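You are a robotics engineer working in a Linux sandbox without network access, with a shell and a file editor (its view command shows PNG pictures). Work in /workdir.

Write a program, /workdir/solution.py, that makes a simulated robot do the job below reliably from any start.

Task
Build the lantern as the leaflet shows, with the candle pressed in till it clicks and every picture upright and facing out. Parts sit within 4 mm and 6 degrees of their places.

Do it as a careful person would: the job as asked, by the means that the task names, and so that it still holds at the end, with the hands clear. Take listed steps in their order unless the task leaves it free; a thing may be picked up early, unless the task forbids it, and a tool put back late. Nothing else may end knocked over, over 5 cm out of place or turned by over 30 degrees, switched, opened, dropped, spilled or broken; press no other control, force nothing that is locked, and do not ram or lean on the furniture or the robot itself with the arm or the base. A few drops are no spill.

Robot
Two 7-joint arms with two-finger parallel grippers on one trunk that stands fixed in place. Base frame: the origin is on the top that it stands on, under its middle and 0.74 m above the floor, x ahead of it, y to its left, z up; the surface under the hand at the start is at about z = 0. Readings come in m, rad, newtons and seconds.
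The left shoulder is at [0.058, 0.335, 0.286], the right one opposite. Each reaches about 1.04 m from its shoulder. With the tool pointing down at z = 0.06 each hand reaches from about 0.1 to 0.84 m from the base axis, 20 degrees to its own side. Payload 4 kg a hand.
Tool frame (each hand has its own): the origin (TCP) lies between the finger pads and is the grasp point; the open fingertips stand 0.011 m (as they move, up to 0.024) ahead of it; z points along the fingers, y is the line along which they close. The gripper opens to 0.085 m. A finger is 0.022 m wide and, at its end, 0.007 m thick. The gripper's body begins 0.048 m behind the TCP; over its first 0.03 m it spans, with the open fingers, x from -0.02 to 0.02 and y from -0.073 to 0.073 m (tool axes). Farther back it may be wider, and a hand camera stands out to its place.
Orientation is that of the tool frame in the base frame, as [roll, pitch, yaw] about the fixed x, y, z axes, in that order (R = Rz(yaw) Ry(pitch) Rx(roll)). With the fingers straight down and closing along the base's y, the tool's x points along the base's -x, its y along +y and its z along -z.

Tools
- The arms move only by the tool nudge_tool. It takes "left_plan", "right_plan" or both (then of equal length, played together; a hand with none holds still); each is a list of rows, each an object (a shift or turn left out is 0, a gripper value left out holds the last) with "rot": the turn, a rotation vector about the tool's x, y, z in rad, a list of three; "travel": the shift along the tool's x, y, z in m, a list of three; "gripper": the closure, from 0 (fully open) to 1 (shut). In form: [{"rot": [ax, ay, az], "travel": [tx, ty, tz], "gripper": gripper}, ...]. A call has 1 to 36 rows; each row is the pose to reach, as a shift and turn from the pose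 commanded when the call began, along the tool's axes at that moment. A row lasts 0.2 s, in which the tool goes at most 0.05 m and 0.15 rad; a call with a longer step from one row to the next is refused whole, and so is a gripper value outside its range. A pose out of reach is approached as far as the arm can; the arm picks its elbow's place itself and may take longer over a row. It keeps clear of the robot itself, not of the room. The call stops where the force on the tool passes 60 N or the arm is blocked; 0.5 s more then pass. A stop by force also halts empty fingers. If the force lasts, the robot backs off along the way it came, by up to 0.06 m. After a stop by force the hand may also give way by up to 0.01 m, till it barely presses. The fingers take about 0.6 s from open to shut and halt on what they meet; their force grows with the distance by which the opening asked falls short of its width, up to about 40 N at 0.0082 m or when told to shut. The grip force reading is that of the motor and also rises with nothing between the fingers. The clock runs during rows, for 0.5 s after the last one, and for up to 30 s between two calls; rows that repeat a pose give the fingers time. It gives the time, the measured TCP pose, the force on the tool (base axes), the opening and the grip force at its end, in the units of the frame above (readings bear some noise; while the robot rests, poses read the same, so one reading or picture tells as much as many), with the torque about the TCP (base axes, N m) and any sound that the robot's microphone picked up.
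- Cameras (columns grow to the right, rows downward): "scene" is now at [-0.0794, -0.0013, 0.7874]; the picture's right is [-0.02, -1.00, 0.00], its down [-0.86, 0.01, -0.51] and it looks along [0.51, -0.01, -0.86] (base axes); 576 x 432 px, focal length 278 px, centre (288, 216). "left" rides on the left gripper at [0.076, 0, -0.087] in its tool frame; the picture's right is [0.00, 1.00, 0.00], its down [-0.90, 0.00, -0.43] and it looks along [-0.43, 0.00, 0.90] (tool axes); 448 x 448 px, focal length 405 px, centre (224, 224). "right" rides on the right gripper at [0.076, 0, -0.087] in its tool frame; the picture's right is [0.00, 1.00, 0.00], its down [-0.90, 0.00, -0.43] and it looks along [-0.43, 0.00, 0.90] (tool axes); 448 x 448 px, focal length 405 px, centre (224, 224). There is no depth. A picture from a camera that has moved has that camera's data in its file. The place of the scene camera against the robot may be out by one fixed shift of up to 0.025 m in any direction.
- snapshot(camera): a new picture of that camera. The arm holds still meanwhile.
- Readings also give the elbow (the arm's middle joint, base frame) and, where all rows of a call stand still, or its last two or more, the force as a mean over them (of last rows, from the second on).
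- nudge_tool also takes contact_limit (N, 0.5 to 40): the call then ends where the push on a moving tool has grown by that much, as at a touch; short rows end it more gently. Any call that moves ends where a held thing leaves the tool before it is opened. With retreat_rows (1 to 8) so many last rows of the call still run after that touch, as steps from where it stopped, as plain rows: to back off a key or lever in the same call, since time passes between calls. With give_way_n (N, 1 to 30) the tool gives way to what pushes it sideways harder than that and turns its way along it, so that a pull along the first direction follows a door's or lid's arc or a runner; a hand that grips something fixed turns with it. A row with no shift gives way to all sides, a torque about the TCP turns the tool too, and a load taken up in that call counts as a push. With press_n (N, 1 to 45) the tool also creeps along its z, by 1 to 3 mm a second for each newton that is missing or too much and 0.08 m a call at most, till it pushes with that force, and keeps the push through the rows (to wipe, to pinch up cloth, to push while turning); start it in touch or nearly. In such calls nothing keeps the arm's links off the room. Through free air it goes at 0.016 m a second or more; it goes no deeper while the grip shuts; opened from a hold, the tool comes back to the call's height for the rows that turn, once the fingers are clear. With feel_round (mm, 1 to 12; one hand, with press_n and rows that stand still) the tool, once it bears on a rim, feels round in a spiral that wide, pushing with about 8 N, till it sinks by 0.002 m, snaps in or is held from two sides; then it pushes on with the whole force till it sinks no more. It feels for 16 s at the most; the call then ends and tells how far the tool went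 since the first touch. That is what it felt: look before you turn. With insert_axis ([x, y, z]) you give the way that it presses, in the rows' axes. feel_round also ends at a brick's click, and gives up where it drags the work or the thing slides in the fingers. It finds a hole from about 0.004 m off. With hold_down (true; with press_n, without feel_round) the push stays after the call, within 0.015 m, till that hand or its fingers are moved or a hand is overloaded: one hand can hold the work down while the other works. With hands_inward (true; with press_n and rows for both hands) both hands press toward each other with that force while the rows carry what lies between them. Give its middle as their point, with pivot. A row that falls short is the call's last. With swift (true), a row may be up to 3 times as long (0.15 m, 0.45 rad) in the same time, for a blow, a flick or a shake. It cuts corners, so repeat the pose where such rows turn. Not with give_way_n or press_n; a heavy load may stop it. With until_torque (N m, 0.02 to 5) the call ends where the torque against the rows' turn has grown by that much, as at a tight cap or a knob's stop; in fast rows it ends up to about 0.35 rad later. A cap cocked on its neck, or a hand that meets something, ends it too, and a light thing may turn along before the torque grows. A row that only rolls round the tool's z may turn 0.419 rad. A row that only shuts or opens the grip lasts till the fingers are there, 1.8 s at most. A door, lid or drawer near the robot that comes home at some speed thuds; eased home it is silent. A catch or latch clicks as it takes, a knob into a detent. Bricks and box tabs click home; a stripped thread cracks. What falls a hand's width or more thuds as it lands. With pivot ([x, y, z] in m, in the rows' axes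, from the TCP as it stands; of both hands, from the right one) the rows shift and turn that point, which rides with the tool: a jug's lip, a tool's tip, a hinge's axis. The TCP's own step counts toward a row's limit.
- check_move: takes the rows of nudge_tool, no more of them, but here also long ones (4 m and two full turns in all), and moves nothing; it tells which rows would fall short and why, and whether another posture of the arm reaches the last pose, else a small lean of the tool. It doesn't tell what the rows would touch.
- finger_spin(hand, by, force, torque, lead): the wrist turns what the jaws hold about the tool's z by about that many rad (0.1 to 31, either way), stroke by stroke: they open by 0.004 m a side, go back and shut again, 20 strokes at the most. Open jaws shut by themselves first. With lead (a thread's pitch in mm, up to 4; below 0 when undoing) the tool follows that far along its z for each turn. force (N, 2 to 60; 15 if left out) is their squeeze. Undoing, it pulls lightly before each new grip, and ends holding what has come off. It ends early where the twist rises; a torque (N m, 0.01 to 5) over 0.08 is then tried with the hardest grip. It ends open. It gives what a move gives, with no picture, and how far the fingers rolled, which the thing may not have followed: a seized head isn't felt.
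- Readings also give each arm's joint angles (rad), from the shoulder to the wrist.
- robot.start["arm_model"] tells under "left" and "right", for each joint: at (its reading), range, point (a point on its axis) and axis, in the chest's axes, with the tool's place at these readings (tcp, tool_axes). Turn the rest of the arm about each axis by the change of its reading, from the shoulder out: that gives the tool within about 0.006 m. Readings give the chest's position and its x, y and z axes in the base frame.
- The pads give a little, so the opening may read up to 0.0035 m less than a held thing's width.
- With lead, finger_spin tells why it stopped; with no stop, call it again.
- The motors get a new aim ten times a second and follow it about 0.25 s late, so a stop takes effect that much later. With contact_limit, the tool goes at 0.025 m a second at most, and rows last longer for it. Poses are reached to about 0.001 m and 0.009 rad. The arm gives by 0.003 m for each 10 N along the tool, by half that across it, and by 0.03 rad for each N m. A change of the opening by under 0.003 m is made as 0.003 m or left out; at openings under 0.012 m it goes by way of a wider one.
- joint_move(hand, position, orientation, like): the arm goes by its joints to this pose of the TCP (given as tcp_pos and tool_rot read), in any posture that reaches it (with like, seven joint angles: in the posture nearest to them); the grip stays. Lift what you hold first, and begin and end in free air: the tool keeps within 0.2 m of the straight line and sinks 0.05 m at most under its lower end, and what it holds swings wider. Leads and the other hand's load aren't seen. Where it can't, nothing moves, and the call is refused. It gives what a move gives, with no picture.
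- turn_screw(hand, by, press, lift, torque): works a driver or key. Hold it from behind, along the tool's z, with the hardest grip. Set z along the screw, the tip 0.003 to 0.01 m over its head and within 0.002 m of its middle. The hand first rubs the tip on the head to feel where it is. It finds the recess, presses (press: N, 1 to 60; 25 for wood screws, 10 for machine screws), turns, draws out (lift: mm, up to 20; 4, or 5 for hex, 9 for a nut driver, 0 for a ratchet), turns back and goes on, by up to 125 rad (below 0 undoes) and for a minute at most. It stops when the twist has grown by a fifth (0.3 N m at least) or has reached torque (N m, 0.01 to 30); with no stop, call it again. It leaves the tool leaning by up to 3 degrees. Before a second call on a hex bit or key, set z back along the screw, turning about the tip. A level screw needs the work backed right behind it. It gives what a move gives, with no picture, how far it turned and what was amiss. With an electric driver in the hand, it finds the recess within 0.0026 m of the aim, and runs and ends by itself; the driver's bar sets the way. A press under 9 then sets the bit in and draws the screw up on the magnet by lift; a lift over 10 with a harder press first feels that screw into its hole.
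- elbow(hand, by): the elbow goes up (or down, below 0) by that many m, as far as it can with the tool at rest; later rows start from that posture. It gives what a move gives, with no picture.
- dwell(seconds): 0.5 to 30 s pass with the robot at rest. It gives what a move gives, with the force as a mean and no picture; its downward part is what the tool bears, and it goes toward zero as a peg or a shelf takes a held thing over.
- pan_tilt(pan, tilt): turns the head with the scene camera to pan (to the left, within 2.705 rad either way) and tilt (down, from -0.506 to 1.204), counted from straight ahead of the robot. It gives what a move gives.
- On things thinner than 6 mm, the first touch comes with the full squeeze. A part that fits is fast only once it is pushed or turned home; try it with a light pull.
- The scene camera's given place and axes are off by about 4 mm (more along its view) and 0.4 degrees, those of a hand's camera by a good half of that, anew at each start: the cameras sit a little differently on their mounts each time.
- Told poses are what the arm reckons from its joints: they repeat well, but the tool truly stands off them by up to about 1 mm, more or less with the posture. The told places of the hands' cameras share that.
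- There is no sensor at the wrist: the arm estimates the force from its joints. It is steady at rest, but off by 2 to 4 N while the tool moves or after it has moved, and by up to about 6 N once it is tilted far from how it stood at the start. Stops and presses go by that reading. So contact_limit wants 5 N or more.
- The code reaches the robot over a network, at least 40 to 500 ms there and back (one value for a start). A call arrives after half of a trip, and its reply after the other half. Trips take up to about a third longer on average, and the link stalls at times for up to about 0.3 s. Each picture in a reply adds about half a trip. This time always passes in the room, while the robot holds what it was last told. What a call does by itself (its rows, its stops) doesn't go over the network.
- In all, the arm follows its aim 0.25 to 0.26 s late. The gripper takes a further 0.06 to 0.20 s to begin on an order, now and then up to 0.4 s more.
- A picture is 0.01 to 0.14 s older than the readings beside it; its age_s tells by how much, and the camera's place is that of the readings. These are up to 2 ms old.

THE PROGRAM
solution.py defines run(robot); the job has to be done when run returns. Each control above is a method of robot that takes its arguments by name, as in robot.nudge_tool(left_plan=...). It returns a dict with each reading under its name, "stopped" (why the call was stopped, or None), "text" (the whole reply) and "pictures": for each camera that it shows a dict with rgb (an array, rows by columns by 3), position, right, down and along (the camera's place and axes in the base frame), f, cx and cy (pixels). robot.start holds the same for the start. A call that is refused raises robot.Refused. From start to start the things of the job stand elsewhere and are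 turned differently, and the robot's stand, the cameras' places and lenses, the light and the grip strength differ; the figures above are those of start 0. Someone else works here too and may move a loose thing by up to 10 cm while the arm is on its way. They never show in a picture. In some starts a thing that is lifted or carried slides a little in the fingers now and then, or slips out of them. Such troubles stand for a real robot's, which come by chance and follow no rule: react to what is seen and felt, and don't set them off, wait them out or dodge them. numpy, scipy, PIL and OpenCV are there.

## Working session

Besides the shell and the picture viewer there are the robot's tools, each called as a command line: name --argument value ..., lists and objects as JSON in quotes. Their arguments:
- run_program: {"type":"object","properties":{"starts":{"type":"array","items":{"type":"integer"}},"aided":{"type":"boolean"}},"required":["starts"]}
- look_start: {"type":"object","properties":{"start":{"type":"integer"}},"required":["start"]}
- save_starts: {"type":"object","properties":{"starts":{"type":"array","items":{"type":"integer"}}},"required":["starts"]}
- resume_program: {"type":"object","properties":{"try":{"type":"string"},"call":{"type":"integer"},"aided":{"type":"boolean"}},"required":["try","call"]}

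Start 0 reads:
time_s: 0.0
left_tcp_pos: [0.4858, 0.244, 0.2717]
left_tool_rot: [3.14, 0.0, -3.141]
left_wrist_force: [0.0, 0.0, 0.0]
left_ft_torque: [0.0, 0.0, 0.0]
left_grip_width: 0.0851
left_grasp_force: 0.0
left_joint angles: [-0.295, 0.426, -0.726, 1.552, 0.291, 1.276, 2.67]
left_elbow: [0.2198, 0.3861, 0.6711]
right_tcp_pos: [0.4398, -0.1336, 0.2923]
right_tool_rot: [-3.141, 0.0, -3.14]
right_wrist_force: [0.0, 0.0, 0.0]
right_ft_torque: [0.0, 0.0, 0.0]
right_grip_width: 0.0851
right_grasp_force: 0.0
right_joint angles: [-0.007, 0.382, -0.693, 1.527, 0.25, 1.323, 2.431]
right_elbow: [0.213, -0.338, 0.678]
chest position: [-0.0, -0.0001, 0.2858]
chest axes: [[1.0, 0.0004, 0.0], [-0.0004, 1.0, 0.0], [0.0, 0.0, 1.0]]
head pan, tilt: [-0.016, 1.038]
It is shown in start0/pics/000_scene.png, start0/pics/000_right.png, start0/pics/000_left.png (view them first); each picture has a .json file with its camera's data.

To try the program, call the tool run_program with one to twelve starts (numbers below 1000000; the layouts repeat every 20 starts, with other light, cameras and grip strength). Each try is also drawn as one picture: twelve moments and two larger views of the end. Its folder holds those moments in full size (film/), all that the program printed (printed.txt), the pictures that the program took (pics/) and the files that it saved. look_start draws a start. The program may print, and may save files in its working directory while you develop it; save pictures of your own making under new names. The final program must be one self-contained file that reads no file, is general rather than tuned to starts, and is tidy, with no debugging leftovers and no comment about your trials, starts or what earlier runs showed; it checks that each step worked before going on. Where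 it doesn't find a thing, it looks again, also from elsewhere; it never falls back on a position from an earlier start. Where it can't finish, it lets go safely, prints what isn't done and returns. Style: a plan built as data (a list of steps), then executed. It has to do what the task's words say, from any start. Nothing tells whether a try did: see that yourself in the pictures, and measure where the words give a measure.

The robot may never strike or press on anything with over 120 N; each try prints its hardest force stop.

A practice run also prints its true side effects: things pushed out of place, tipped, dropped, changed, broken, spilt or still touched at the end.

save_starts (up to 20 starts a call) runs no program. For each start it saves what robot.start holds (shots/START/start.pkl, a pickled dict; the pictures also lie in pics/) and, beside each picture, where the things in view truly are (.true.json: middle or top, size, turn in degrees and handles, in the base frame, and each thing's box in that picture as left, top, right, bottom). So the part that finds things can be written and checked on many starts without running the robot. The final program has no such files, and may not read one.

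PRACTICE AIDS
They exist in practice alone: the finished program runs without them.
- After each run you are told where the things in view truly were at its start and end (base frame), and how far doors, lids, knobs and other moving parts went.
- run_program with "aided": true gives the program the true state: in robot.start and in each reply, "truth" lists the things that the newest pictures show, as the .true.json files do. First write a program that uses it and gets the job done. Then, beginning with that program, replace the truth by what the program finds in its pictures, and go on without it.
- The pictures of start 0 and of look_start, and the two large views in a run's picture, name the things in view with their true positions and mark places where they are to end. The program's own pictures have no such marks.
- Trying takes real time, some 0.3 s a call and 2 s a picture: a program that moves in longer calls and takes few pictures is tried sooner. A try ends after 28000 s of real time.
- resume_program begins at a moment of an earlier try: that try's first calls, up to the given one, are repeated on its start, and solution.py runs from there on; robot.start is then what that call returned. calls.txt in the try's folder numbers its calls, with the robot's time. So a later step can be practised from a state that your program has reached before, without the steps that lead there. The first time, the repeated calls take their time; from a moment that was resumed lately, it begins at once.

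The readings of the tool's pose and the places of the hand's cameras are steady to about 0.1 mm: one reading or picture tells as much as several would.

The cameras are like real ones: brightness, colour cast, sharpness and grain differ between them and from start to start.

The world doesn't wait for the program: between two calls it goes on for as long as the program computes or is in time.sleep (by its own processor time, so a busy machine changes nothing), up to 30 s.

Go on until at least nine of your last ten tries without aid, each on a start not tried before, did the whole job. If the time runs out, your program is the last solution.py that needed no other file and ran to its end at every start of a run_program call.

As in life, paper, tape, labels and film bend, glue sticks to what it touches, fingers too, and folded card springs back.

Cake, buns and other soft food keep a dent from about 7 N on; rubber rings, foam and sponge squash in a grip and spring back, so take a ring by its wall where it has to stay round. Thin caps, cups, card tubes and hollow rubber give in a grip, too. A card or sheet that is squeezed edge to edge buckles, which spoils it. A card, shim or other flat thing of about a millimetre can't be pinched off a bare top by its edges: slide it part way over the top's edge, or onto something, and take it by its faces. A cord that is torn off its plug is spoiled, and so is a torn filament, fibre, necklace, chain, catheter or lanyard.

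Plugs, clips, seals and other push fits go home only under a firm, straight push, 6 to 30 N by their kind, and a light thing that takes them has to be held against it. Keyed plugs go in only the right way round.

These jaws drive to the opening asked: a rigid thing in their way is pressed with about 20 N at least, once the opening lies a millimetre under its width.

```bash
cd /workdir; ls -laR . | head -50; for f in start0/pics/*.json; do echo $f; cat $f; echo; done; nproc; free -g; python3 -c "import cv2, numpy, scipy; print(cv2.__version__, numpy.__version__, scipy.__version__)"
```

```text
.:
total 16
drwxr-xr-x  4 agent agent 4096 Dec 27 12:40 .
drwxr-xr-x 22 root  root  4096 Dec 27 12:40 ..
drwxr-xr-x  2 agent agent 4096 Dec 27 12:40 pics
drwxr-xr-x  3 agent agent 4096 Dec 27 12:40 start0

./pics:
total 8
drwxr-xr-x 2 agent agent 4096 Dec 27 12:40 .
drwxr-xr-x 4 agent agent 4096 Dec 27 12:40 ..

./start0:
total 12
drwxr-xr-x 3 agent agent 4096 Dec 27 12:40 .
drwxr-xr-x 4 agent agent 4096 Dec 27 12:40 ..
drwxr-xr-x 2 agent agent 4096 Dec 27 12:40 pics

./start0/pics:
total 952
drwxr-xr-x 2 agent agent   4096 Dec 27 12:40 .
drwxr-xr-x 3 agent agent   4096 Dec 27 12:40 ..
-rw-r--r-- 1 agent agent    194 Jan  1  1970 000_left.json
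-rw-r--r-- 1 agent agent 246058 Jan  1  1970 000_left.png
-rw-r--r-- 1 agent agent    197 Jan  1  1970 000_right.json
-rw-r--r-- 1 agent agent 298517 Jan  1  1970 000_right.png
-rw-r--r-- 1 agent agent    200 Jan  1  1970 000_scene.json
-rw-r--r-- 1 agent agent 405248 Jan  1  1970 000_scene.png
start0/pics/000_left.json
{"position": [0.4097, 0.2439, 0.3597], "right": [0.0022, 1.0, 0.0012], "down": [0.9026, -0.0025, 0.4303], "along": [0.4303, 0.0001, -0.9026], "f": 405.4, "cx": 224.0, "cy": 224.0, "age_s": 0.03}
start0/pics/000_right.json
{"position": [0.365, -0.1333, 0.3795], "right": [-0.0002, 1.0, -0.0003], "down": [0.9028, 0.0003, 0.4301], "along": [0.4301, -0.0002, -0.9028], "f": 405.4, "cx": 224.0, "cy": 224.0, "age_s": 0.037}
start0/pics/000_scene.json
{"position": [-0.0794, -0.0013, 0.7874], "right": [-0.0157, -0.9999, 0.0], "down": [-0.8612, 0.0136, -0.5082], "along": [0.5081, -0.008, -0.8613], "f": 278.2, "cx": 288.0, "cy": 216.0, "age_s": 0.048}
2
               total        used        free      shared  buff/cache   available
Mem:               3           0           3           0           0           3
Swap:              0           0           0
4.12.0 2.3.5 1.16.1
```

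View /workdir/start0/pics/000_scene.png

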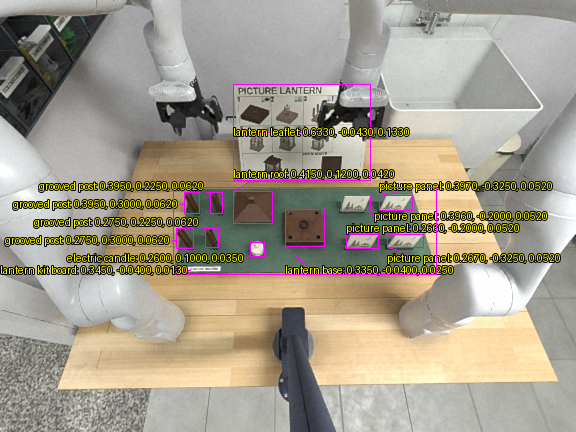

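View /workdir/start0/pics/000_right.png

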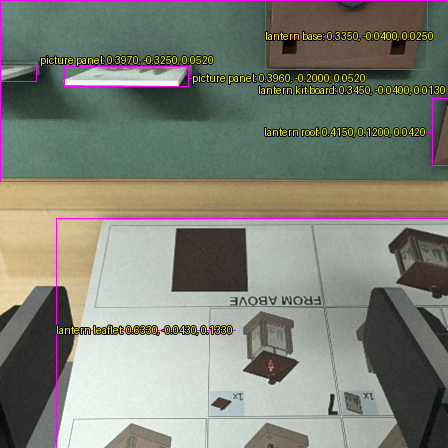

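View /workdir/start0/pics/000_left.png

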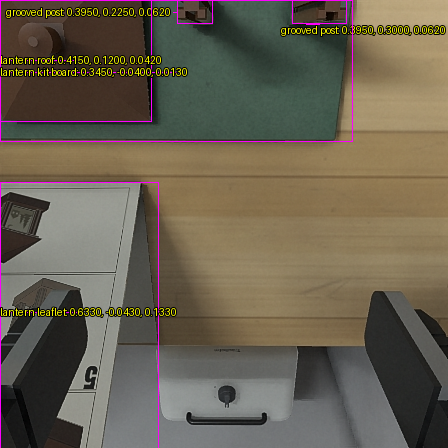

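save_starts --starts '[0,1,2,3,4,5,6,7,8,9,10,11,12,13,14,15,16,17,18,19]'

```text
shots/0: start.pkl, pics/000_scene.true.json, pics/000_right.true.json, pics/000_left.true.json
shots/1: start.pkl, pics/000_scene.true.json, pics/000_right.true.json, pics/000_left.true.json
shots/2: start.pkl, pics/000_scene.true.json, pics/000_right.true.json, pics/000_left.true.json
shots/3: start.pkl, pics/000_scene.true.json, pics/000_right.true.json, pics/000_left.true.json
shots/4: start.pkl, pics/000_scene.true.json, pics/000_right.true.json, pics/000_left.true.json
shots/5: start.pkl, pics/000_scene.true.json, pics/000_right.true.json, pics/000_left.true.json
shots/6: start.pkl, pics/000_scene.true.json, pics/000_right.true.json, pics/000_left.true.json
shots/7: start.pkl, pics/000_scene.true.json, pics/000_right.true.json, pics/000_left.true.json
shots/8: start.pkl, pics/000_scene.true.json, pics/000_right.true.json, pics/000_left.true.json
shots/9: start.pkl, pics/000_scene.true.json, pics/000_right.true.json, pics/000_left.true.json
shots/10: start.pkl, pics/000_scene.true.json, pics/000_right.true.json, pics/000_left.true.json
shots/11: start.pkl, pics/000_scene.true.json, pics/000_right.true.json, pics/000_left.true.json
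shots/12: start.pkl, pics/000_scene.true.json, pics/000_right.true.json, pics/000_left.true.json
shots/13: start.pkl, pics/000_scene.true.json, pics/000_right.true.json, pics/000_left.true.json
shots/14: start.pkl, pics/000_scene.true.json, pics/000_right.true.json, pics/000_left.true.json
shots/15: start.pkl, pics/000_scene.true.json, pics/000_right.true.json, pics/000_left.true.json
shots/16: start.pkl, pics/000_scene.true.json, pics/000_right.true.json, pics/000_left.true.json
shots/17: start.pkl, pics/000_scene.true.json, pics/000_right.true.json, pics/000_left.true.json
shots/18: start.pkl, pics/000_scene.true.json, pics/000_right.true.json, pics/000_left.true.json
shots/19: start.pkl, pics/000_scene.true.json, pics/000_right.true.json, pics/000_left.true.json
```

```bash
cd /workdir; ls shots/0/pics; cat shots/0/pics/000_scene.true.json; echo; python3 -c "
import pickle
d=pickle.load(open('shots/0/start.pkl','rb'))
for k,v in d.items():
    if k=='pictures':
        for c,p in v.items(): print(c,{a:(b if a!='rgb' else b.shape) for a,b in p.items()})
    else: print(k,':',v)
"
```

```text
000_left.json
000_left.png
000_left.true.json
000_right.json
000_right.png
000_right.true.json
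000_scene.json
000_scene.png
000_scene.true.json
{"time_s": 0.0, "things": [{"name": "grooved post", "centre": [0.275, 0.225, 0.062], "size": [0.016, 0.016, 0.108], "yaw": -90.0, "tilt": 0, "foot_top_z": [0.008, 0.116], "box": [205, 228, 218, 247]}, {"name": "grooved post", "centre": [0.275, 0.3, 0.062], "size": [0.016, 0.016, 0.108], "yaw": -90.0, "tilt": 0, "foot_top_z": [0.008, 0.116], "box": [176, 228, 193, 248]}, {"name": "grooved post", "centre": [0.395, 0.225, 0.062], "size": [0.016, 0.016, 0.108], "yaw": -90.0, "tilt": 0, "foot_top_z": [0.008, 0.116], "box": [210, 192, 222, 213]}, {"name": "grooved post", "centre": [0.395, 0.3, 0.062], "size": [0.016, 0.016, 0.108], "yaw": -90.0, "tilt": 0, "foot_top_z": [0.008, 0.116], "box": [184, 192, 199, 213]}, {"name": "picture panel", "centre": [0.266, -0.2, 0.052], "size": [0.075, 0.003, 0.088], "yaw": -90.0, "tilt": 2, "foot_top_z": [0.008, 0.096], "box": [346, 234, 378, 248]}, {"name": "picture panel", "centre": [0.267, -0.325, 0.052], "size": [0.075, 0.003, 0.088], "yaw": -90.0, "tilt": 2, "foot_top_z": [0.008, 0.096], "box": [387, 234, 423, 247]}, {"name": "picture panel", "centre": [0.396, -0.2, 0.052], "size": [0.075, 0.003, 0.088], "yaw": -90.0, "tilt": 2, "foot_top_z": [0.008, 0.096], "box": [341, 195, 370, 211]}, {"name": "picture panel", "centre": [0.397, -0.325, 0.052], "size": [0.075, 0.003, 0.088], "yaw": -90.0, "tilt": 2, "foot_top_z": [0.008, 0.096], "box": [379, 195, 412, 210]}, {"name": "lantern roof", "centre": [0.415, 0.12, 0.042], "size": [0.122, 0.122, 0.067], "yaw": -90.0, "tilt": 0, "foot_top_z": [0.008, 0.075], "box": [233, 191, 272, 223]}, {"name": "electric candle", "centre": [0.26, 0.1, 0.035], "size": [0.038, 0.038, 0.052], "yaw": -90.0, "tilt": 0, "foot_top_z": [0.009, 0.061], "box": [250, 242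, 264, 256]}, {"name": "lantern leaflet", "centre": [0.633, -0.043, 0.133], "size": [0.42, 0.193, 0.265], "yaw": -89.0, "tilt": 0, "foot_top_z": [0.0, 0.265], "box": [233, 84, 370, 180]}, {"name": "lantern base", "centre": [0.335, -0.04, 0.025], "size": [0.116, 0.116, 0.034], "yaw": -90.0, "tilt": 0, "foot_top_z": [0.008, 0.042], "box": [285, 209, 324, 246]}, {"name": "lantern kit board", "centre": [0.345, -0.04, 0.013], "size": [0.76, 0.3, 0.026], "yaw": -90.0, "tilt": 0, "foot_top_z": [0.0, 0.026], "box": [173, 187, 436, 274]}]}
stopped : None
text : time_s: 0.0
left_tcp_pos: [0.4858, 0.244, 0.2717]
left_tool_rot: [3.14, 0.0, -3.141]
left_wrist_force: [0.0, 0.0, 0.0]
left_ft_torque: [0.0, 0.0, 0.0]
left_grip_width: 0.0851
left_grasp_force: 0.0
left_joint angles: [-0.295, 0.426, -0.726, 1.552, 0.291, 1.276, 2.67]
left_elbow: [0.2198, 0.3861, 0.6711]
right_tcp_pos: [0.4398, -0.1336, 0.2923]
right_tool_rot: [-3.141, 0.0, -3.14]
right_wrist_force: [0.0, 0.0, 0.0]
right_ft_torque: [0.0, 0.0, 0.0]
right_grip_width: 0.0851
right_grasp_force: 0.0
right_joint angles: [-0.007, 0.382, -0.693, 1.527, 0.25, 1.323, 2.431]
right_elbow: [0.213, -0.338, 0.678]
chest position: [-0.0, -0.0001, 0.2858]
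chest axes: [[1.0, 0.0004, 0.0], [-0.0004, 1.0, 0.0], [0.0, 0.0, 1.0]]
head pan, tilt: [-0.016, 1.038]
time_s : 0.0
left_tcp_pos : [0.4858, 0.244, 0.2717]
left_tool_rot : [3.14, 0.0, -3.141]
left_wrist_force : [0.0, 0.0, 0.0]
left_ft_torque : [0.0, 0.0, 0.0]
left_grip_width : 0.0851
left_grasp_force : 0.0
left_joint angles : [-0.295, 0.426, -0.726, 1.552, 0.291, 1.276, 2.67]
left_elbow : [0.2198, 0.3861, 0.6711]
right_tcp_pos : [0.4398, -0.1336, 0.2923]
right_tool_rot : [-3.141, 0.0, -3.14]
right_wrist_force : [0.0, 0.0, 0.0]
right_ft_torque : [0.0, 0.0, 0.0]
right_grip_width : 0.0851
right_grasp_force : 0.0
right_joint angles : [-0.007, 0.382, -0.693, 1.527, 0.25, 1.323, 2.431]
right_elbow : [0.213, -0.338, 0.678]
chest position : [-0.0, -0.0001, 0.2858]
chest axes : [[1.0, 0.0004, 0.0], [-0.0004, 1.0, 0.0], [0.0, 0.0, 1.0]]
head pan, tilt : [-0.016, 1.038]
scene {'position': array([-0.0794, -0.0013,  0.7874]), 'right': array([-0.0157, -0.9999,  0.    ]), 'down': array([-0.8612,  0.0136, -0.5082]), 'along': array([ 0.5081, -0.008 , -0.8613]), 'f': 278.2, 'cx': 288.0, 'cy': 216.0, 'age_s': 0.048, 'rgb': (432, 576, 3)}
right {'position': array([ 0.365 , -0.1333,  0.3795]), 'right': array([-2.e-04,  1.e+00, -3.e-04]), 'down': array([9.028e-01, 3.000e-04, 4.301e-01]), 'along': array([ 4.301e-01, -2.000e-04, -9.028e-01]), 'f': 405.4, 'cx': 224.0, 'cy': 224.0, 'age_s': 0.037, 'rgb': (448, 448, 3)}
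left {'position': array([0.4097, 0.2439, 0.3597]), 'right': array([0.0022, 1.    , 0.0012]), 'down': array([ 0.9026, -0.0025,  0.4303]), 'along': array([ 4.303e-01,  1.000e-04, -9.026e-01]), 'f': 405.4, 'cx': 224.0, 'cy': 224.0, 'age_s': 0.03, 'rgb': (448, 448, 3)}
arm_model : {'left': {'at': [-0.29566, 0.42499, -0.72623, 1.5516, 0.29112, 1.27636, 2.67088], 'range': [[-3.05433, 3.05433], [-2.19911, 2.19911], [-3.05433, 3.05433], [0.03491, 2.53073], [-3.05433, 3.05433], [-2.04204, 2.04204], [-3.05433, 3.05433]], 'point': [[0.06, 0.33, -0.1283], [0.0584, 0.3351, 0.0], [0.1396, 0.3665, 0.1917], [0.2203, 0.3861, 0.3851], [0.3956, 0.2899, 0.3263], [0.4859, 0.2437, 0.2955], [0.4858, 0.2437, 0.128]], 'axis': [[0.0, 0.0, -1.0], [-0.2913, 0.9566, 0.0], [0.3945, 0.1201, 0.911], [0.361, 0.8915, -0.2739], [0.8525, -0.4345, -0.2907], [0.4543, 0.8908, 0.0008], [-0.0001, 0.0009, -1.0]], 'slides': [False, False, False, False, False, False, False], 'tcp': [0.4858, 0.2438, -0.014], 'tool_axes': [[-1.0, 0.0009, 0.0001], [0.0009, 1.0, 0.0009], [-0.0001, 0.0009, -1.0]]}, 'right': {'at': [-0.00628, 0.3824, -0.69272, 1.52646, 0.24871, 1.32313, 2.43055], 'range': [[-3.05433, 3.05433], [-2.19911, 2.19911], [-3.05433, 3.05433], [0.03491, 2.53073], [-3.05433, 3.05433], [-2.04204, 2.04204], [-3.05433, 3.05433]], 'point': [[0.06, -0.33, -0.1283], [0.06, -0.3354, 0.0], [0.1384, -0.3422, 0.1952], [0.2132, -0.3378, 0.3919], [0.3623, -0.2008, 0.3422], [0.44, -0.1336, 0.3162], [0.4398, -0.1336, 0.1488]], 'axis': [[0.0, 0.0, 1.0], [0.0062, 1.0, 0.0], [-0.3731, 0.0023, -0.9278], [-0.5877, 0.7732, 0.2383], [-0.7337, -0.6335, 0.2457], [-0.6536, 0.7569, -0.0003], [0.0002, 0.0006, 1.0]], 'slides': [False, False, False, False, False, False, False], 'tcp': [0.4398, -0.1337, 0.0067], 'tool_axes': [[-1.0, -0.0012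, 0.0002], [-0.0012, 1.0, -0.0006], [-0.0002, -0.0006, -1.0]]}}
```

```bash
cd /workdir; mkdir -p tmp; python3 -c "
from PIL import Image
for n in range(2):
  W=Image.new('RGB',(1800,1500))
  for i in range(10):
    s=n*10+i
    im=Image.open(f'shots/{s}/pics/000_scene.png').crop((120,60,480,320)).resize((600,433),Image.LANCZOS)
    W.paste(im,((i%3)*600,(i//3)*375))
  W.save(f'tmp/all{n}.png')
"
```

```text
(no output)
```

View /workdir/tmp/all0.png

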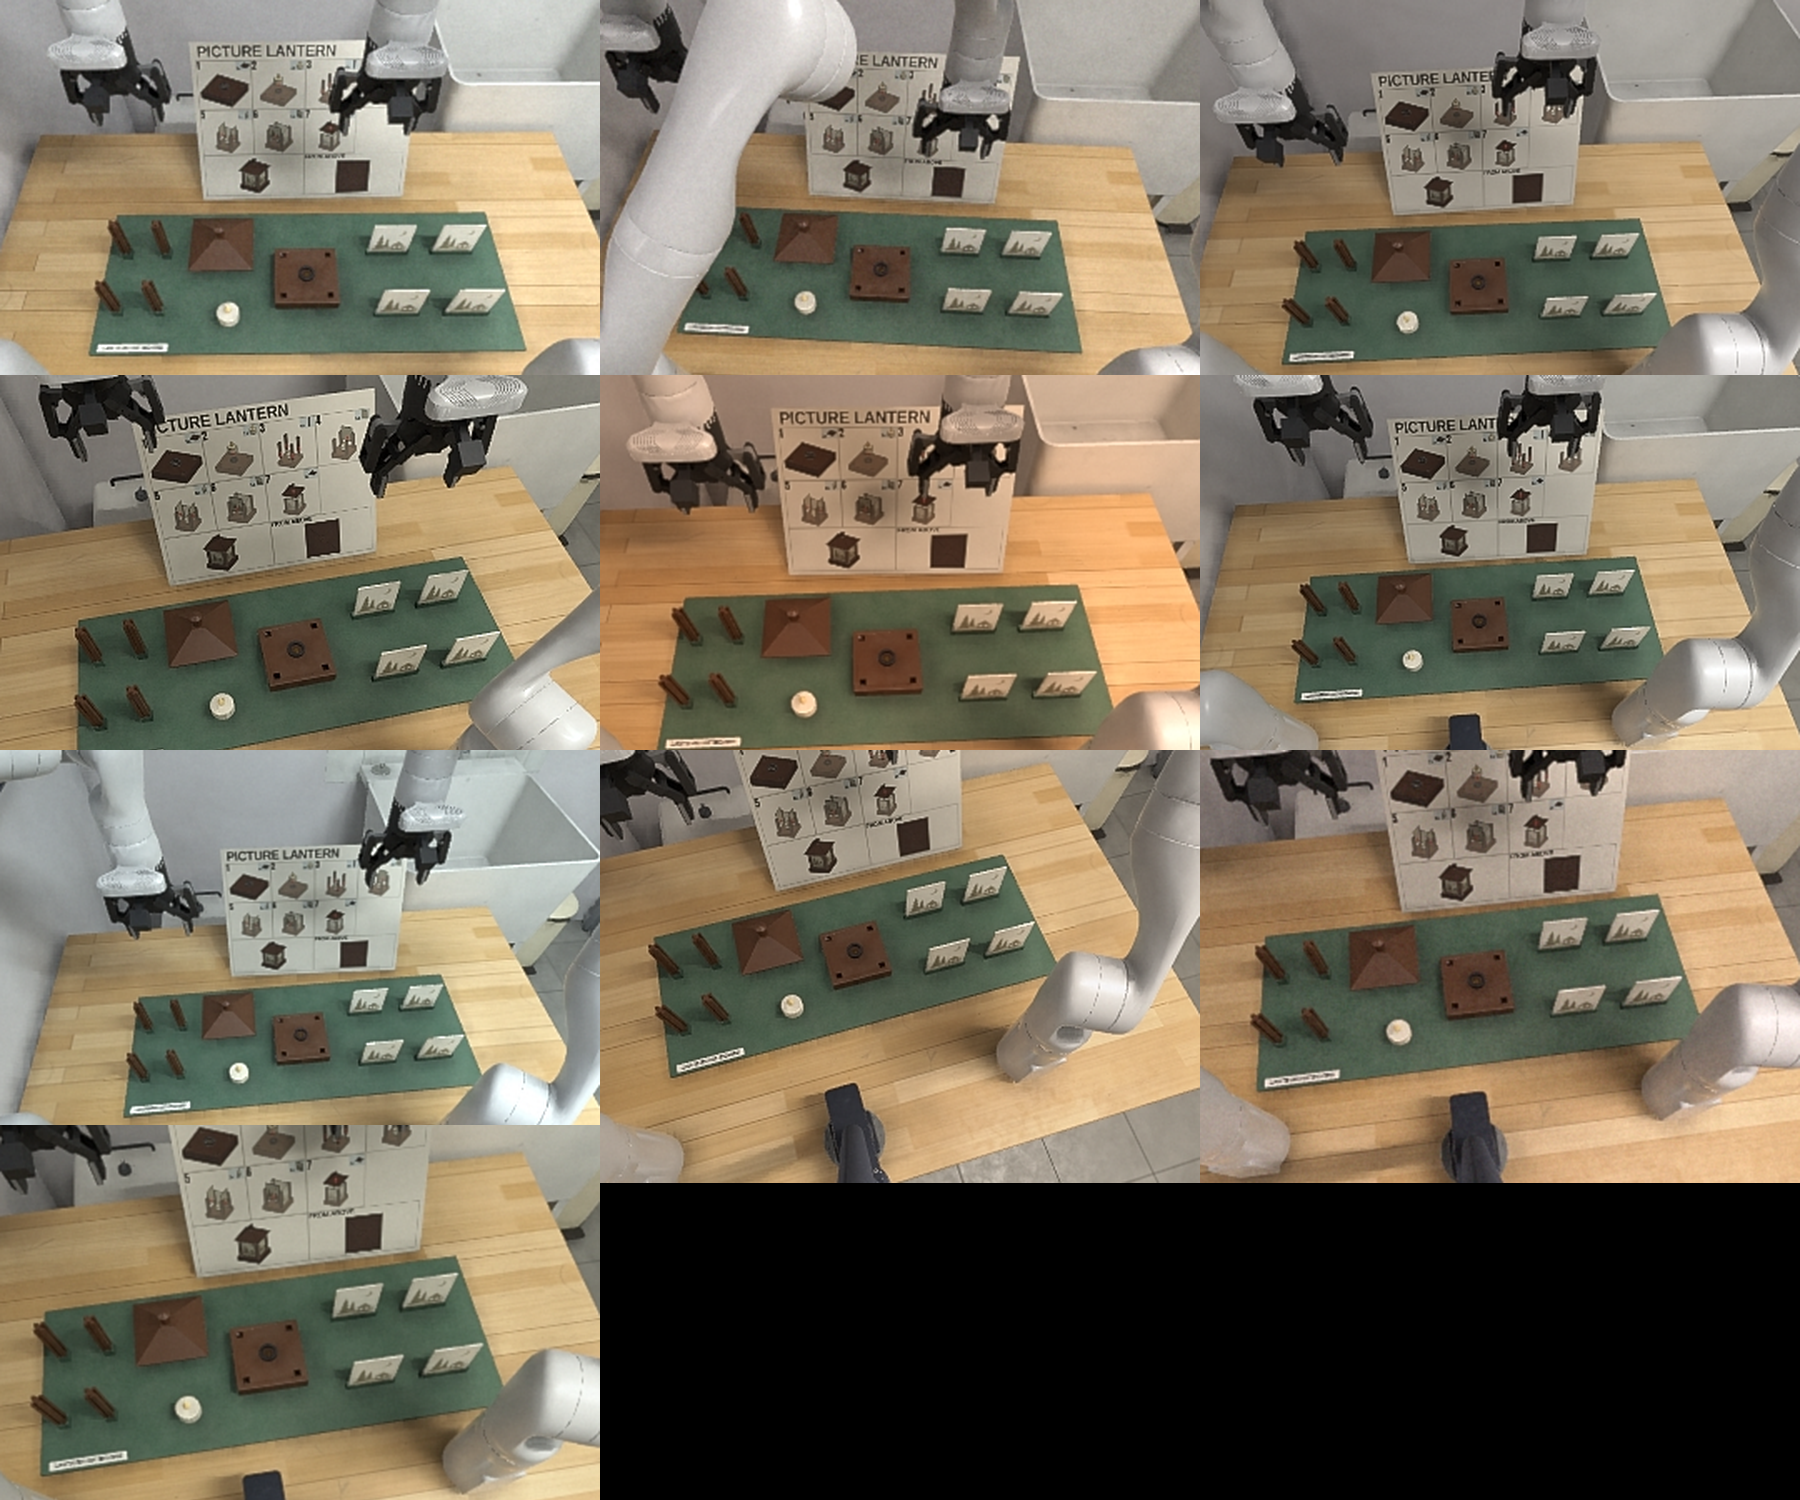

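```bash
cd /workdir; python3 -c "
import json,pickle
for s in range(20):
    t=json.load(open(f'shots/{s}/pics/000_scene.true.json'))['things']
    d=pickle.load(open(f'shots/{s}/start.pkl','rb'))
    print(s, d['left_tcp_pos'], d['right_tcp_pos'], d['chest position'], d['head pan, tilt'], d['pictures']['scene']['f'],d['pictures']['left']['f'])
    for n in ['lantern kit board','lantern base','lantern roof','electric candle','lantern leaflet']:
      for o in t:
        if o['name']==n: print('   ',n[8:14],o['centre'],o['size'],o['yaw'], end=';')
    print()
    for n in ['grooved post','picture panel']:
      print('    ',n[:4],[(o['centre'][0],o['centre'][1],o['yaw'],o['tilt']) for o in t if o['name']==n],set(tuple(o['size']) for o in t if o['name']==n))
    print([o['name'] for o in t if not any(k in o['name'] for k in ['lantern','post','panel','candle'])])
"
```

```text
0 [0.4858, 0.244, 0.2717] [0.4398, -0.1336, 0.2923] [-0.0, -0.0001, 0.2858] [-0.016, 1.038] 278.2 405.4
    kit bo [0.345, -0.04, 0.013] [0.76, 0.3, 0.026] -90.0;    base [0.335, -0.04, 0.025] [0.116, 0.116, 0.034] -90.0;    roof [0.415, 0.12, 0.042] [0.122, 0.122, 0.067] -90.0;     candl [0.26, 0.1, 0.035] [0.038, 0.038, 0.052] -90.0;    leafle [0.633, -0.043, 0.133] [0.42, 0.193, 0.265] -89.0;
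     groo [(0.275, 0.225, -90.0, 0), (0.275, 0.3, -90.0, 0), (0.395, 0.225, -90.0, 0), (0.395, 0.3, -90.0, 0)] {(0.016, 0.016, 0.108)}
     pict [(0.266, -0.2, -90.0, 2), (0.267, -0.325, -90.0, 2), (0.396, -0.2, -90.0, 2), (0.397, -0.325, -90.0, 2)] {(0.075, 0.003, 0.088)}
[]
1 [0.4402, 0.3194, 0.3314] [0.447, -0.1076, 0.254] [0.0, -0.0, 0.2857] [0.049, 1.04] 259.9 405.4
    kit bo [0.345, 0.01, 0.013] [0.76, 0.3, 0.026] -90.0;    base [0.335, 0.01, 0.025] [0.116, 0.116, 0.034] -90.0;    roof [0.415, 0.17, 0.042] [0.122, 0.122, 0.067] -90.0;     candl [0.26, 0.15, 0.035] [0.038, 0.038, 0.052] -90.0;    leafle [0.633, -0.027, 0.133] [0.42, 0.193, 0.265] -90.0;
     groo [(0.275, 0.275, -90.0, 0), (0.275, 0.35, -90.0, 0), (0.395, 0.275, -90.0, 0), (0.395, 0.35, -90.0, 0)] {(0.016, 0.016, 0.108)}
     pict [(0.266, -0.15, -90.0, 2), (0.267, -0.275, -90.0, 2), (0.396, -0.15, -90.0, 2), (0.397, -0.275, -90.0, 2)] {(0.075, 0.003, 0.088)}
[]
2 [0.3994, 0.2278, 0.2853] [0.4374, -0.1402, 0.3325] [-0.0001, 0.0, 0.2857] [-0.049, 1.07] 244.0 405.4
    kit bo [0.295, -0.04, 0.013] [0.76, 0.3, 0.026] -90.0;    base [0.285, -0.04, 0.025] [0.116, 0.116, 0.034] -90.0;    roof [0.365, 0.12, 0.042] [0.122, 0.122, 0.067] -90.0;     candl [0.21, 0.1, 0.035] [0.038, 0.038, 0.052] -90.0;    leafle [0.583, -0.061, 0.133] [0.42, 0.193, 0.265] -88.0;
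     groo [(0.225, 0.225, -90.0, 0), (0.225, 0.3, -90.0, 0), (0.345, 0.225, -90.0, 0), (0.345, 0.3, -90.0, 0)] {(0.016, 0.016, 0.108)}
     pict [(0.216, -0.2, -90.0, 2), (0.216, -0.325, -90.0, 2), (0.346, -0.2, -90.0, 2), (0.346, -0.325, -90.0, 2)] {(0.075, 0.003, 0.088)}
[]
3 [0.5378, 0.077, 0.3314] [0.3593, -0.2868, 0.3603] [-0.0001, 0.0002, 0.2857] [-0.199, 1.023] 299.1 405.4
    kit bo [0.345, -0.14, 0.013] [0.76, 0.3, 0.026] -90.0;    base [0.335, -0.14, 0.025] [0.116, 0.116, 0.034] -90.0;    roof [0.415, 0.02, 0.042] [0.122, 0.122, 0.067] -90.0;     candl [0.26, 0.0, 0.035] [0.038, 0.038, 0.052] -90.0;    leafle [0.638, -0.144, 0.133] [0.42, 0.193, 0.265] -90.0;
     groo [(0.275, 0.125, -90.0, 0), (0.275, 0.2, -90.0, 0), (0.395, 0.125, -90.0, 0), (0.395, 0.2, -90.0, 0)] {(0.016, 0.016, 0.108)}
     pict [(0.266, -0.3, -90.0, 2), (0.266, -0.425, -90.0, 2), (0.396, -0.3, -90.0, 2), (0.396, -0.425, -90.0, 2)] {(0.075, 0.003, 0.088)}
[]
4 [0.4173, 0.1936, 0.2785] [0.4361, -0.1464, 0.2762] [-0.0002, 0.0001, 0.2858] [-0.04, 1.065] 294.4 405.4
    kit bo [0.295, -0.04, 0.013] [0.76, 0.3, 0.026] -90.0;    base [0.285, -0.04, 0.025] [0.116, 0.116, 0.034] -90.0;    roof [0.365, 0.12, 0.042] [0.122, 0.122, 0.067] -90.0;     candl [0.21, 0.1, 0.035] [0.038, 0.038, 0.052] -90.0;    leafle [0.581, -0.07, 0.133] [0.42, 0.193, 0.265] -92.0;
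     groo [(0.225, 0.225, -90.0, 0), (0.225, 0.3, -90.0, 0), (0.345, 0.225, -90.0, 0), (0.345, 0.3, -90.0, 0)] {(0.016, 0.016, 0.108)}
     pict [(0.216, -0.2, -90.0, 2), (0.216, -0.325, -90.0, 2), (0.346, -0.2, -90.0, 2), (0.346, -0.325, -90.0, 2)] {(0.075, 0.003, 0.088)}
[]
5 [0.4256, 0.174, 0.3492] [0.4334, -0.1535, 0.3298] [0.0, 0.0, 0.2857] [-0.072, 1.14] 237.9 405.4
    kit bo [0.295, -0.04, 0.013] [0.76, 0.3, 0.026] -90.0;    base [0.285, -0.04, 0.025] [0.116, 0.116, 0.034] -90.0;    roof [0.365, 0.12, 0.042] [0.122, 0.122, 0.067] -90.0;     candl [0.21, 0.1, 0.035] [0.038, 0.038, 0.052] -90.0;    leafle [0.559, -0.098, 0.133] [0.42, 0.193, 0.265] -90.0;
     groo [(0.225, 0.225, -90.0, 0), (0.225, 0.3, -90.0, 0), (0.345, 0.225, -90.0, 0), (0.345, 0.3, -90.0, 0)] {(0.016, 0.016, 0.108)}
     pict [(0.216, -0.2, -90.0, 2), (0.216, -0.325, -90.0, 2), (0.346, -0.2, -90.0, 2), (0.346, -0.325, -90.0, 2)] {(0.075, 0.003, 0.088)}
[]
6 [0.4323, 0.1585, 0.2852] [0.4732, -0.2671, 0.33] [0.0001, 0.0001, 0.2858] [-0.093, 0.983] 236.8 405.4
    kit bo [0.345, -0.09, 0.013] [0.76, 0.3, 0.026] -90.0;    base [0.335, -0.09, 0.025] [0.116, 0.116, 0.034] -90.0;    roof [0.415, 0.07, 0.042] [0.122, 0.122, 0.067] -90.0;     candl [0.26, 0.05, 0.035] [0.038, 0.038, 0.052] -90.0;    leafle [0.627, -0.153, 0.133] [0.42, 0.193, 0.265] -93.0;
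     groo [(0.275, 0.175, -90.0, 0), (0.275, 0.25, -90.0, 0), (0.395, 0.175, -90.0, 0), (0.395, 0.25, -90.0, 0)] {(0.016, 0.016, 0.108)}
     pict [(0.267, -0.25, -90.0, 2), (0.267, -0.375, -90.0, 2), (0.397, -0.25, -90.0, 2), (0.397, -0.375, -90.0, 2)] {(0.075, 0.003, 0.088)}
[]
7 [0.4356, 0.1468, 0.3292] [0.4833, -0.2491, 0.3155] [-0.0001, -0.0, 0.2858] [-0.286, 1.19] 263.2 405.4
    kit bo [0.345, -0.09, 0.013] [0.76, 0.3, 0.026] -90.0;    base [0.335, -0.09, 0.025] [0.116, 0.116, 0.034] -90.0;    roof [0.415, 0.07, 0.042] [0.122, 0.122, 0.067] -90.0;     candl [0.26, 0.05, 0.035] [0.038, 0.038, 0.052] -90.0;    leafle [0.635, -0.18, 0.133] [0.42, 0.193, 0.265] -90.0;
     groo [(0.275, 0.175, -90.0, 0), (0.275, 0.25, -90.0, 0), (0.395, 0.175, -90.0, 0), (0.395, 0.25, -90.0, 0)] {(0.016, 0.016, 0.108)}
     pict [(0.267, -0.25, -90.0, 2), (0.267, -0.375, -90.0, 2), (0.397, -0.25, -90.0, 2), (0.397, -0.375, -90.0, 2)] {(0.075, 0.003, 0.088)}
[]
8 [0.424, 0.1775, 0.3051] [0.4251, -0.1755, 0.3015] [0.0001, 0.0001, 0.2858] [-0.134, 1.15] 290.1 405.4
    kit bo [0.295, -0.04, 0.013] [0.76, 0.3, 0.026] -90.0;    base [0.285, -0.04, 0.025] [0.116, 0.116, 0.034] -90.0;    roof [0.365, 0.12, 0.042] [0.122, 0.122, 0.067] -90.0;     candl [0.21, 0.1, 0.035] [0.038, 0.038, 0.052] -90.0;    leafle [0.56, -0.129, 0.133] [0.42, 0.193, 0.265] -90.0;
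     groo [(0.225, 0.225, -90.0, 0), (0.225, 0.3, -90.0, 0), (0.345, 0.225, -90.0, 0), (0.345, 0.3, -90.0, 0)] {(0.016, 0.016, 0.108)}
     pict [(0.216, -0.2, -90.0, 2), (0.216, -0.325, -90.0, 2), (0.346, -0.2, -90.0, 2), (0.346, -0.325, -90.0, 2)] {(0.075, 0.003, 0.088)}
[]
9 [0.4196, 0.1883, 0.3161] [0.4971, -0.2204, 0.2725] [-0.0001, -0.0, 0.2858] [-0.155, 1.171] 298.7 405.4
    kit bo [0.295, -0.04, 0.013] [0.76, 0.3, 0.026] -90.0;    base [0.285, -0.04, 0.025] [0.116, 0.116, 0.034] -90.0;    roof [0.365, 0.12, 0.042] [0.122, 0.122, 0.067] -90.0;     candl [0.21, 0.1, 0.035] [0.038, 0.038, 0.052] -90.0;    leafle [0.567, -0.147, 0.133] [0.42, 0.193, 0.265] -91.0;
     groo [(0.225, 0.225, -90.0, 0), (0.225, 0.3, -90.0, 0), (0.345, 0.225, -90.0, 0), (0.345, 0.3, -90.0, 0)] {(0.016, 0.016, 0.108)}
     pict [(0.216, -0.2, -90.0, 2), (0.217, -0.325, -90.0, 2), (0.346, -0.2, -90.0, 2), (0.347, -0.325, -90.0, 2)] {(0.075, 0.003, 0.088)}
[]
10 [0.4382, 0.1389, 0.2687] [0.4243, -0.1765, 0.297] [-0.0001, 0.0002, 0.2856] [-0.3, 0.904] 248.0 405.4
    kit bo [0.345, -0.09, 0.013] [0.76, 0.3, 0.026] -90.0;    base [0.335, -0.09, 0.025] [0.116, 0.116, 0.034] -90.0;    roof [0.415, 0.07, 0.042] [0.122, 0.122, 0.067] -90.0;     candl [0.26, 0.05, 0.035] [0.038, 0.038, 0.052] -90.0;    leafle [0.625, -0.09, 0.133] [0.42, 0.193, 0.265] -90.0;
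     groo [(0.275, 0.175, -90.0, 0), (0.275, 0.25, -90.0, 0), (0.395, 0.175, -90.0, 0), (0.395, 0.25, -90.0, 0)] {(0.016, 0.016, 0.108)}
     pict [(0.266, -0.25, -90.0, 2), (0.266, -0.375, -90.0, 2), (0.396, -0.25, -90.0, 2), (0.396, -0.375, -90.0, 2)] {(0.075, 0.003, 0.088)}
[]
11 [0.4998, 0.2137, 0.2631] [0.4379, -0.1395, 0.312] [-0.0001, -0.0002, 0.2858] [-0.005, 1.077] 262.0 405.4
    kit bo [0.295, -0.04, 0.013] [0.76, 0.3, 0.026] -90.0;    base [0.285, -0.04, 0.025] [0.116, 0.116, 0.034] -90.0;    roof [0.365, 0.12, 0.042] [0.122, 0.122, 0.067] -90.0;     candl [0.21, 0.1, 0.035] [0.038, 0.038, 0.052] -90.0;    leafle [0.575, -0.04, 0.133] [0.42, 0.193, 0.265] -90.0;
     groo [(0.225, 0.225, -90.0, 0), (0.225, 0.3, -90.0, 0), (0.345, 0.225, -90.0, 0), (0.345, 0.3, -90.0, 0)] {(0.016, 0.016, 0.108)}
     pict [(0.216, -0.2, -90.0, 2), (0.217, -0.325, -90.0, 2), (0.346, -0.2, -90.0, 2), (0.347, -0.325, -90.0, 2)] {(0.075, 0.003, 0.088)}
[]
12 [0.4267, 0.1712, 0.3489] [0.4139, -0.2004, 0.3426] [0.0, -0.0, 0.2858] [-0.016, 1.157] 262.2 405.4
    kit bo [0.345, -0.09, 0.013] [0.76, 0.3, 0.026] -90.0;    base [0.335, -0.09, 0.025] [0.116, 0.116, 0.034] -90.0;    roof [0.415, 0.07, 0.042] [0.122, 0.122, 0.067] -90.0;     candl [0.26, 0.05, 0.035] [0.038, 0.038, 0.052] -90.0;    leafle [0.625, -0.09, 0.133] [0.42, 0.193, 0.265] -90.0;
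     groo [(0.275, 0.175, -90.0, 0), (0.275, 0.25, -90.0, 0), (0.395, 0.175, -90.0, 0), (0.395, 0.25, -90.0, 0)] {(0.016, 0.016, 0.108)}
     pict [(0.266, -0.25, -90.0, 2), (0.266, -0.375, -90.0, 2), (0.396, -0.25, -90.0, 2), (0.396, -0.375, -90.0, 2)] {(0.075, 0.003, 0.088)}
[]
13 [0.4182, 0.1911, 0.2662] [0.3616, -0.1015, 0.3474] [-0.0001, -0.0, 0.286] [-0.117, 1.1] 287.1 405.4
    kit bo [0.295, -0.04, 0.013] [0.76, 0.3, 0.026] -90.0;    base [0.285, -0.04, 0.025] [0.116, 0.116, 0.034] -90.0;    roof [0.365, 0.12, 0.042] [0.122, 0.122, 0.067] -90.0;     candl [0.21, 0.1, 0.035] [0.038, 0.038, 0.052] -90.0;    leafle [0.575, -0.04, 0.133] [0.42, 0.193, 0.265] -90.0;
     groo [(0.225, 0.225, -90.0, 0), (0.225, 0.3, -90.0, 0), (0.345, 0.225, -90.0, 0), (0.345, 0.3, -90.0, 0)] {(0.016, 0.016, 0.108)}
     pict [(0.216, -0.2, -90.0, 2), (0.216, -0.325, -90.0, 2), (0.346, -0.2, -90.0, 2), (0.346, -0.325, -90.0, 2)] {(0.075, 0.003, 0.088)}
[]
14 [0.4397, 0.1349, 0.2787] [0.4964, -0.2224, 0.2627] [0.0001, 0.0001, 0.2858] [0.052, 0.857] 255.3 405.4
    kit bo [0.345, -0.09, 0.013] [0.76, 0.3, 0.026] -90.0;    base [0.335, -0.09, 0.025] [0.116, 0.116, 0.034] -90.0;    roof [0.415, 0.07, 0.042] [0.122, 0.122, 0.067] -90.0;     candl [0.26, 0.05, 0.035] [0.038, 0.038, 0.052] -90.0;    leafle [0.625, -0.09, 0.133] [0.42, 0.193, 0.265] -90.0;
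     groo [(0.275, 0.175, -90.0, 0), (0.275, 0.25, -90.0, 0), (0.395, 0.175, -90.0, 0), (0.395, 0.25, -90.0, 0)] {(0.016, 0.016, 0.108)}
     pict [(0.267, -0.25, -90.0, 2), (0.267, -0.375, -90.0, 2), (0.397, -0.25, -90.0, 2), (0.397, -0.375, -90.0, 2)] {(0.075, 0.003, 0.088)}
[]
15 [0.4054, 0.2168, 0.2988] [0.4413, -0.1285, 0.3062] [-0.0001, -0.0001, 0.2858] [0.012, 1.072] 219.3 405.4
    kit bo [0.295, -0.04, 0.013] [0.76, 0.3, 0.026] -90.0;    base [0.285, -0.04, 0.025] [0.116, 0.116, 0.034] -90.0;    roof [0.365, 0.12, 0.042] [0.122, 0.122, 0.067] -90.0;     candl [0.21, 0.1, 0.035] [0.038, 0.038, 0.052] -90.0;    leafle [0.575, -0.04, 0.133] [0.42, 0.193, 0.265] -90.0;
     groo [(0.225, 0.225, -90.0, 0), (0.225, 0.3, -90.0, 0), (0.345, 0.225, -90.0, 0), (0.345, 0.3, -90.0, 0)] {(0.016, 0.016, 0.108)}
     pict [(0.216, -0.2, -90.0, 2), (0.217, -0.325, -90.0, 2), (0.346, -0.2, -90.0, 2), (0.347, -0.325, -90.0, 2)] {(0.075, 0.003, 0.088)}
[]
16 [0.3999, 0.2284, 0.2942] [0.3657, -0.087, 0.339] [-0.0, -0.0001, 0.2859] [-0.133, 1.129] 279.5 405.4
    kit bo [0.295, -0.04, 0.013] [0.76, 0.3, 0.026] -90.0;    base [0.285, -0.04, 0.025] [0.116, 0.116, 0.034] -90.0;    roof [0.365, 0.12, 0.042] [0.122, 0.122, 0.067] -90.0;     candl [0.21, 0.1, 0.035] [0.038, 0.038, 0.052] -90.0;    leafle [0.575, -0.04, 0.133] [0.42, 0.193, 0.265] -90.0;
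     groo [(0.225, 0.225, -90.0, 0), (0.225, 0.3, -90.0, 0), (0.345, 0.225, -90.0, 0), (0.345, 0.3, -90.0, 0)] {(0.016, 0.016, 0.108)}
     pict [(0.216, -0.2, -90.0, 2), (0.216, -0.325, -90.0, 2), (0.346, -0.2, -90.0, 2), (0.346, -0.325, -90.0, 2)] {(0.075, 0.003, 0.088)}
[]
17 [0.4806, 0.254, 0.3146] [0.4992, -0.2152, 0.288] [0.0, 0.0, 0.2857] [-0.127, 1.201] 247.4 405.4
    kit bo [0.295, -0.04, 0.013] [0.76, 0.3, 0.026] -90.0;    base [0.285, -0.04, 0.025] [0.116, 0.116, 0.034] -90.0;    roof [0.365, 0.12, 0.042] [0.122, 0.122, 0.067] -90.0;     candl [0.21, 0.1, 0.035] [0.038, 0.038, 0.052] -90.0;    leafle [0.575, -0.04, 0.133] [0.42, 0.193, 0.265] -90.0;
     groo [(0.225, 0.225, -90.0, 0), (0.225, 0.3, -90.0, 0), (0.345, 0.225, -90.0, 0), (0.345, 0.3, -90.0, 0)] {(0.016, 0.016, 0.108)}
     pict [(0.216, -0.2, -90.0, 2), (0.216, -0.325, -90.0, 2), (0.346, -0.2, -90.0, 2), (0.346, -0.325, -90.0, 2)] {(0.075, 0.003, 0.088)}
[]
18 [0.3866, 0.2491, 0.3113] [0.4994, -0.2139, 0.2861] [0.0001, -0.0, 0.2858] [-0.236, 1.197] 234.3 405.4
    kit bo [0.295, -0.04, 0.013] [0.76, 0.3, 0.026] -90.0;    base [0.285, -0.04, 0.025] [0.116, 0.116, 0.034] -90.0;    roof [0.365, 0.12, 0.042] [0.122, 0.122, 0.067] -90.0;     candl [0.21, 0.1, 0.035] [0.038, 0.038, 0.052] -90.0;    leafle [0.575, -0.04, 0.133] [0.42, 0.193, 0.265] -90.0;
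     groo [(0.225, 0.225, -90.0, 0), (0.225, 0.3, -90.0, 0), (0.345, 0.225, -90.0, 0), (0.345, 0.3, -90.0, 0)] {(0.016, 0.016, 0.108)}
     pict [(0.216, -0.2, -90.0, 2), (0.217, -0.325, -90.0, 2), (0.346, -0.2, -90.0, 2), (0.347, -0.325, -90.0, 2)] {(0.075, 0.003, 0.088)}
[]
19 [0.3918, 0.2403, 0.2905] [0.4478, -0.104, 0.3239] [0.0001, -0.0003, 0.2858] [-0.028, 1.082] 279.4 405.4
    kit bo [0.295, -0.04, 0.013] [0.76, 0.3, 0.026] -90.0;    base [0.285, -0.04, 0.025] [0.116, 0.116, 0.034] -90.0;    roof [0.365, 0.12, 0.042] [0.122, 0.122, 0.067] -90.0;     candl [0.21, 0.1, 0.035] [0.038, 0.038, 0.052] -90.0;    leafle [0.575, -0.04, 0.133] [0.42, 0.193, 0.265] -90.0;
     groo [(0.225, 0.225, -90.0, 0), (0.225, 0.3, -90.0, 0), (0.345, 0.225, -90.0, 0), (0.345, 0.3, -90.0, 0)] {(0.016, 0.016, 0.108)}
     pict [(0.216, -0.2, -90.0, 2), (0.217, -0.325, -90.0, 2), (0.346, -0.2, -90.0, 2), (0.347, -0.325, -90.0, 2)] {(0.075, 0.003, 0.088)}
[]
```

```bash
cd /workdir; mkdir -p dev; cat > dev/base.py <<'EOF'
import numpy as np, pickle
from scipy.spatial.transform import Rotation as Rot
from PIL import Image

DOWN = np.array([[-1., 0, 0], [0, 1, 0], [0, 0, -1]])
CAM_AT = np.array([0.076, 0, -0.087])
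def rz(a): return Rot.from_rotvec([0, 0, a]).as_matrix()
def ry(a): return Rot.from_rotvec([0, a, 0]).as_matrix()
def rx(a): return Rot.from_rotvec([a, 0, 0]).as_matrix()
class Rig:
    def __init__(s, robot):
        s.robot = robot; s.last = robot.start; s.n = 0
    def pose(s, h):
        return np.array(s.last[h + '_tcp_pos']), Rot.from_euler('xyz', s.last[h + '_tool_rot']).as_matrix()
    def move(s, h, p=None, R=None, grip=None, step=0.04, **kw):
        p0, R0 = s.pose(h)
        p = p0 if p is None else np.array(p, float); R = R0 if R is None else R
        t = R0.T @ (p - p0); r = Rot.from_matrix(R0.T @ R).as_rotvec()
        n = max(1, int(np.ceil(max(np.linalg.norm(t) / step, np.linalg.norm(r) / 0.13))))
        rows = [dict(travel=(t * k / n).tolist(), rot=(r * k / n).tolist()) for k in range(1, n + 1)]
        if grip is not None:
            for x in rows: x['gripper'] = grip
        s.last = s.robot.nudge_tool(**{h + '_plan': rows}, **kw)
        p1, R1 = s.pose(h)
        print('move', h, np.round(p, 4), 'err', np.round((p1 - p) * 1000, 1), round(Rot.from_matrix(R.T @ R1).magnitude(), 4), 'stop', s.last['stopped'], 'F', s.last[h+'_wrist_force'], 'w', s.last[h+'_grip_width'], 'q', s.last[h+'_joint angles'])
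        return s.last
    def view(s, h, target, dist, yaw=0, tilt=0, name=None):
        R = rz(yaw) @ ry(-tilt) @ DOWN
        a = R @ np.array([-0.43, 0, 0.903])
        s.move(h, np.array(target) - a * dist - R @ CAM_AT, R)
        return s.snap(h, name)
    def snap(s, cam, name=None):
        r = s.robot.snapshot(camera=cam)
        pic = r['pictures'][cam]
        s.n += 1
        name = name or f'{s.n:03d}'
        Image.fromarray(pic['rgb']).save(f'v_{name}.png')
        pickle.dump(r, open(f'v_{name}.pkl', 'wb'))
        return pic
EOF
cat > dev/e1.py <<'EOF'
def run(robot):
    g = Rig(robot)
    r = g.move('left', [0.35, 0.35, 0.33], DOWN)
    print(r['text']); print(r.keys(), r.get('pictures', {}).keys())
    g.move('right', [0.35, -0.13, 0.33], DOWN)
    c = np.array([0.605, -0.043, 0.133])
    up = np.array([0.45, 0, 0.89])
    g.view('right', c + up*0.03, 0.42, 0, 0.5, 'leaf_all')
    for i, dy in enumerate([0.15, 0.05, -0.05, -0.15]):
        for j, du in enumerate([0.085, 0.0, -0.085]):
            g.view('right', c + up * du + [0, dy, 0], 0.19, 0, 0.45, f'leaf_{j}{i}')
    g.move('right', [0.35, -0.04, 0.25], DOWN)
    g.view('right', [0.335, -0.04, 0.03], 0.2, 0, -0.44, 'base_top')
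    g.view('right', [0.335, -0.04, 0.03], 0.18, 0, 0.0, 'base_a')
    g.move('right', [0.35, -0.04, 0.25], DOWN)
    g.view('right', [0.396, -0.2, 0.05], 0.22, 0, 0.2, 'panel_a')
    g.move('right', [0.35, -0.2, 0.25], DOWN)
    g.view('right', [0.396, -0.2, 0.05], 0.22, 1.57, 0.0, 'panel_b')
    g.view('right', [0.396, -0.2, 0.05], 0.22, 3.0, 0.0, 'panel_c')
    g.move('right', [0.35, -0.35, 0.3], rz(1.5)@DOWN)
    g.view('left', [0.275, 0.225, 0.116], 0.16, 0, -0.44, 'post_top')
    g.view('left', [0.395, 0.225, 0.07], 0.2, 0, 0.2, 'post_a')
    g.view('left', [0.395, 0.225, 0.07], 0.2, -1.57, 0.2, 'post_b')
    g.view('left', [0.415, 0.12, 0.05], 0.22, 0, 0.2, 'roof_a')
    g.view('left', [0.26, 0.1, 0.04], 0.18, 0, 0.1, 'candle_a')
EOF
cat dev/base.py dev/e1.py > solution.py
```

```text
(no output)
```

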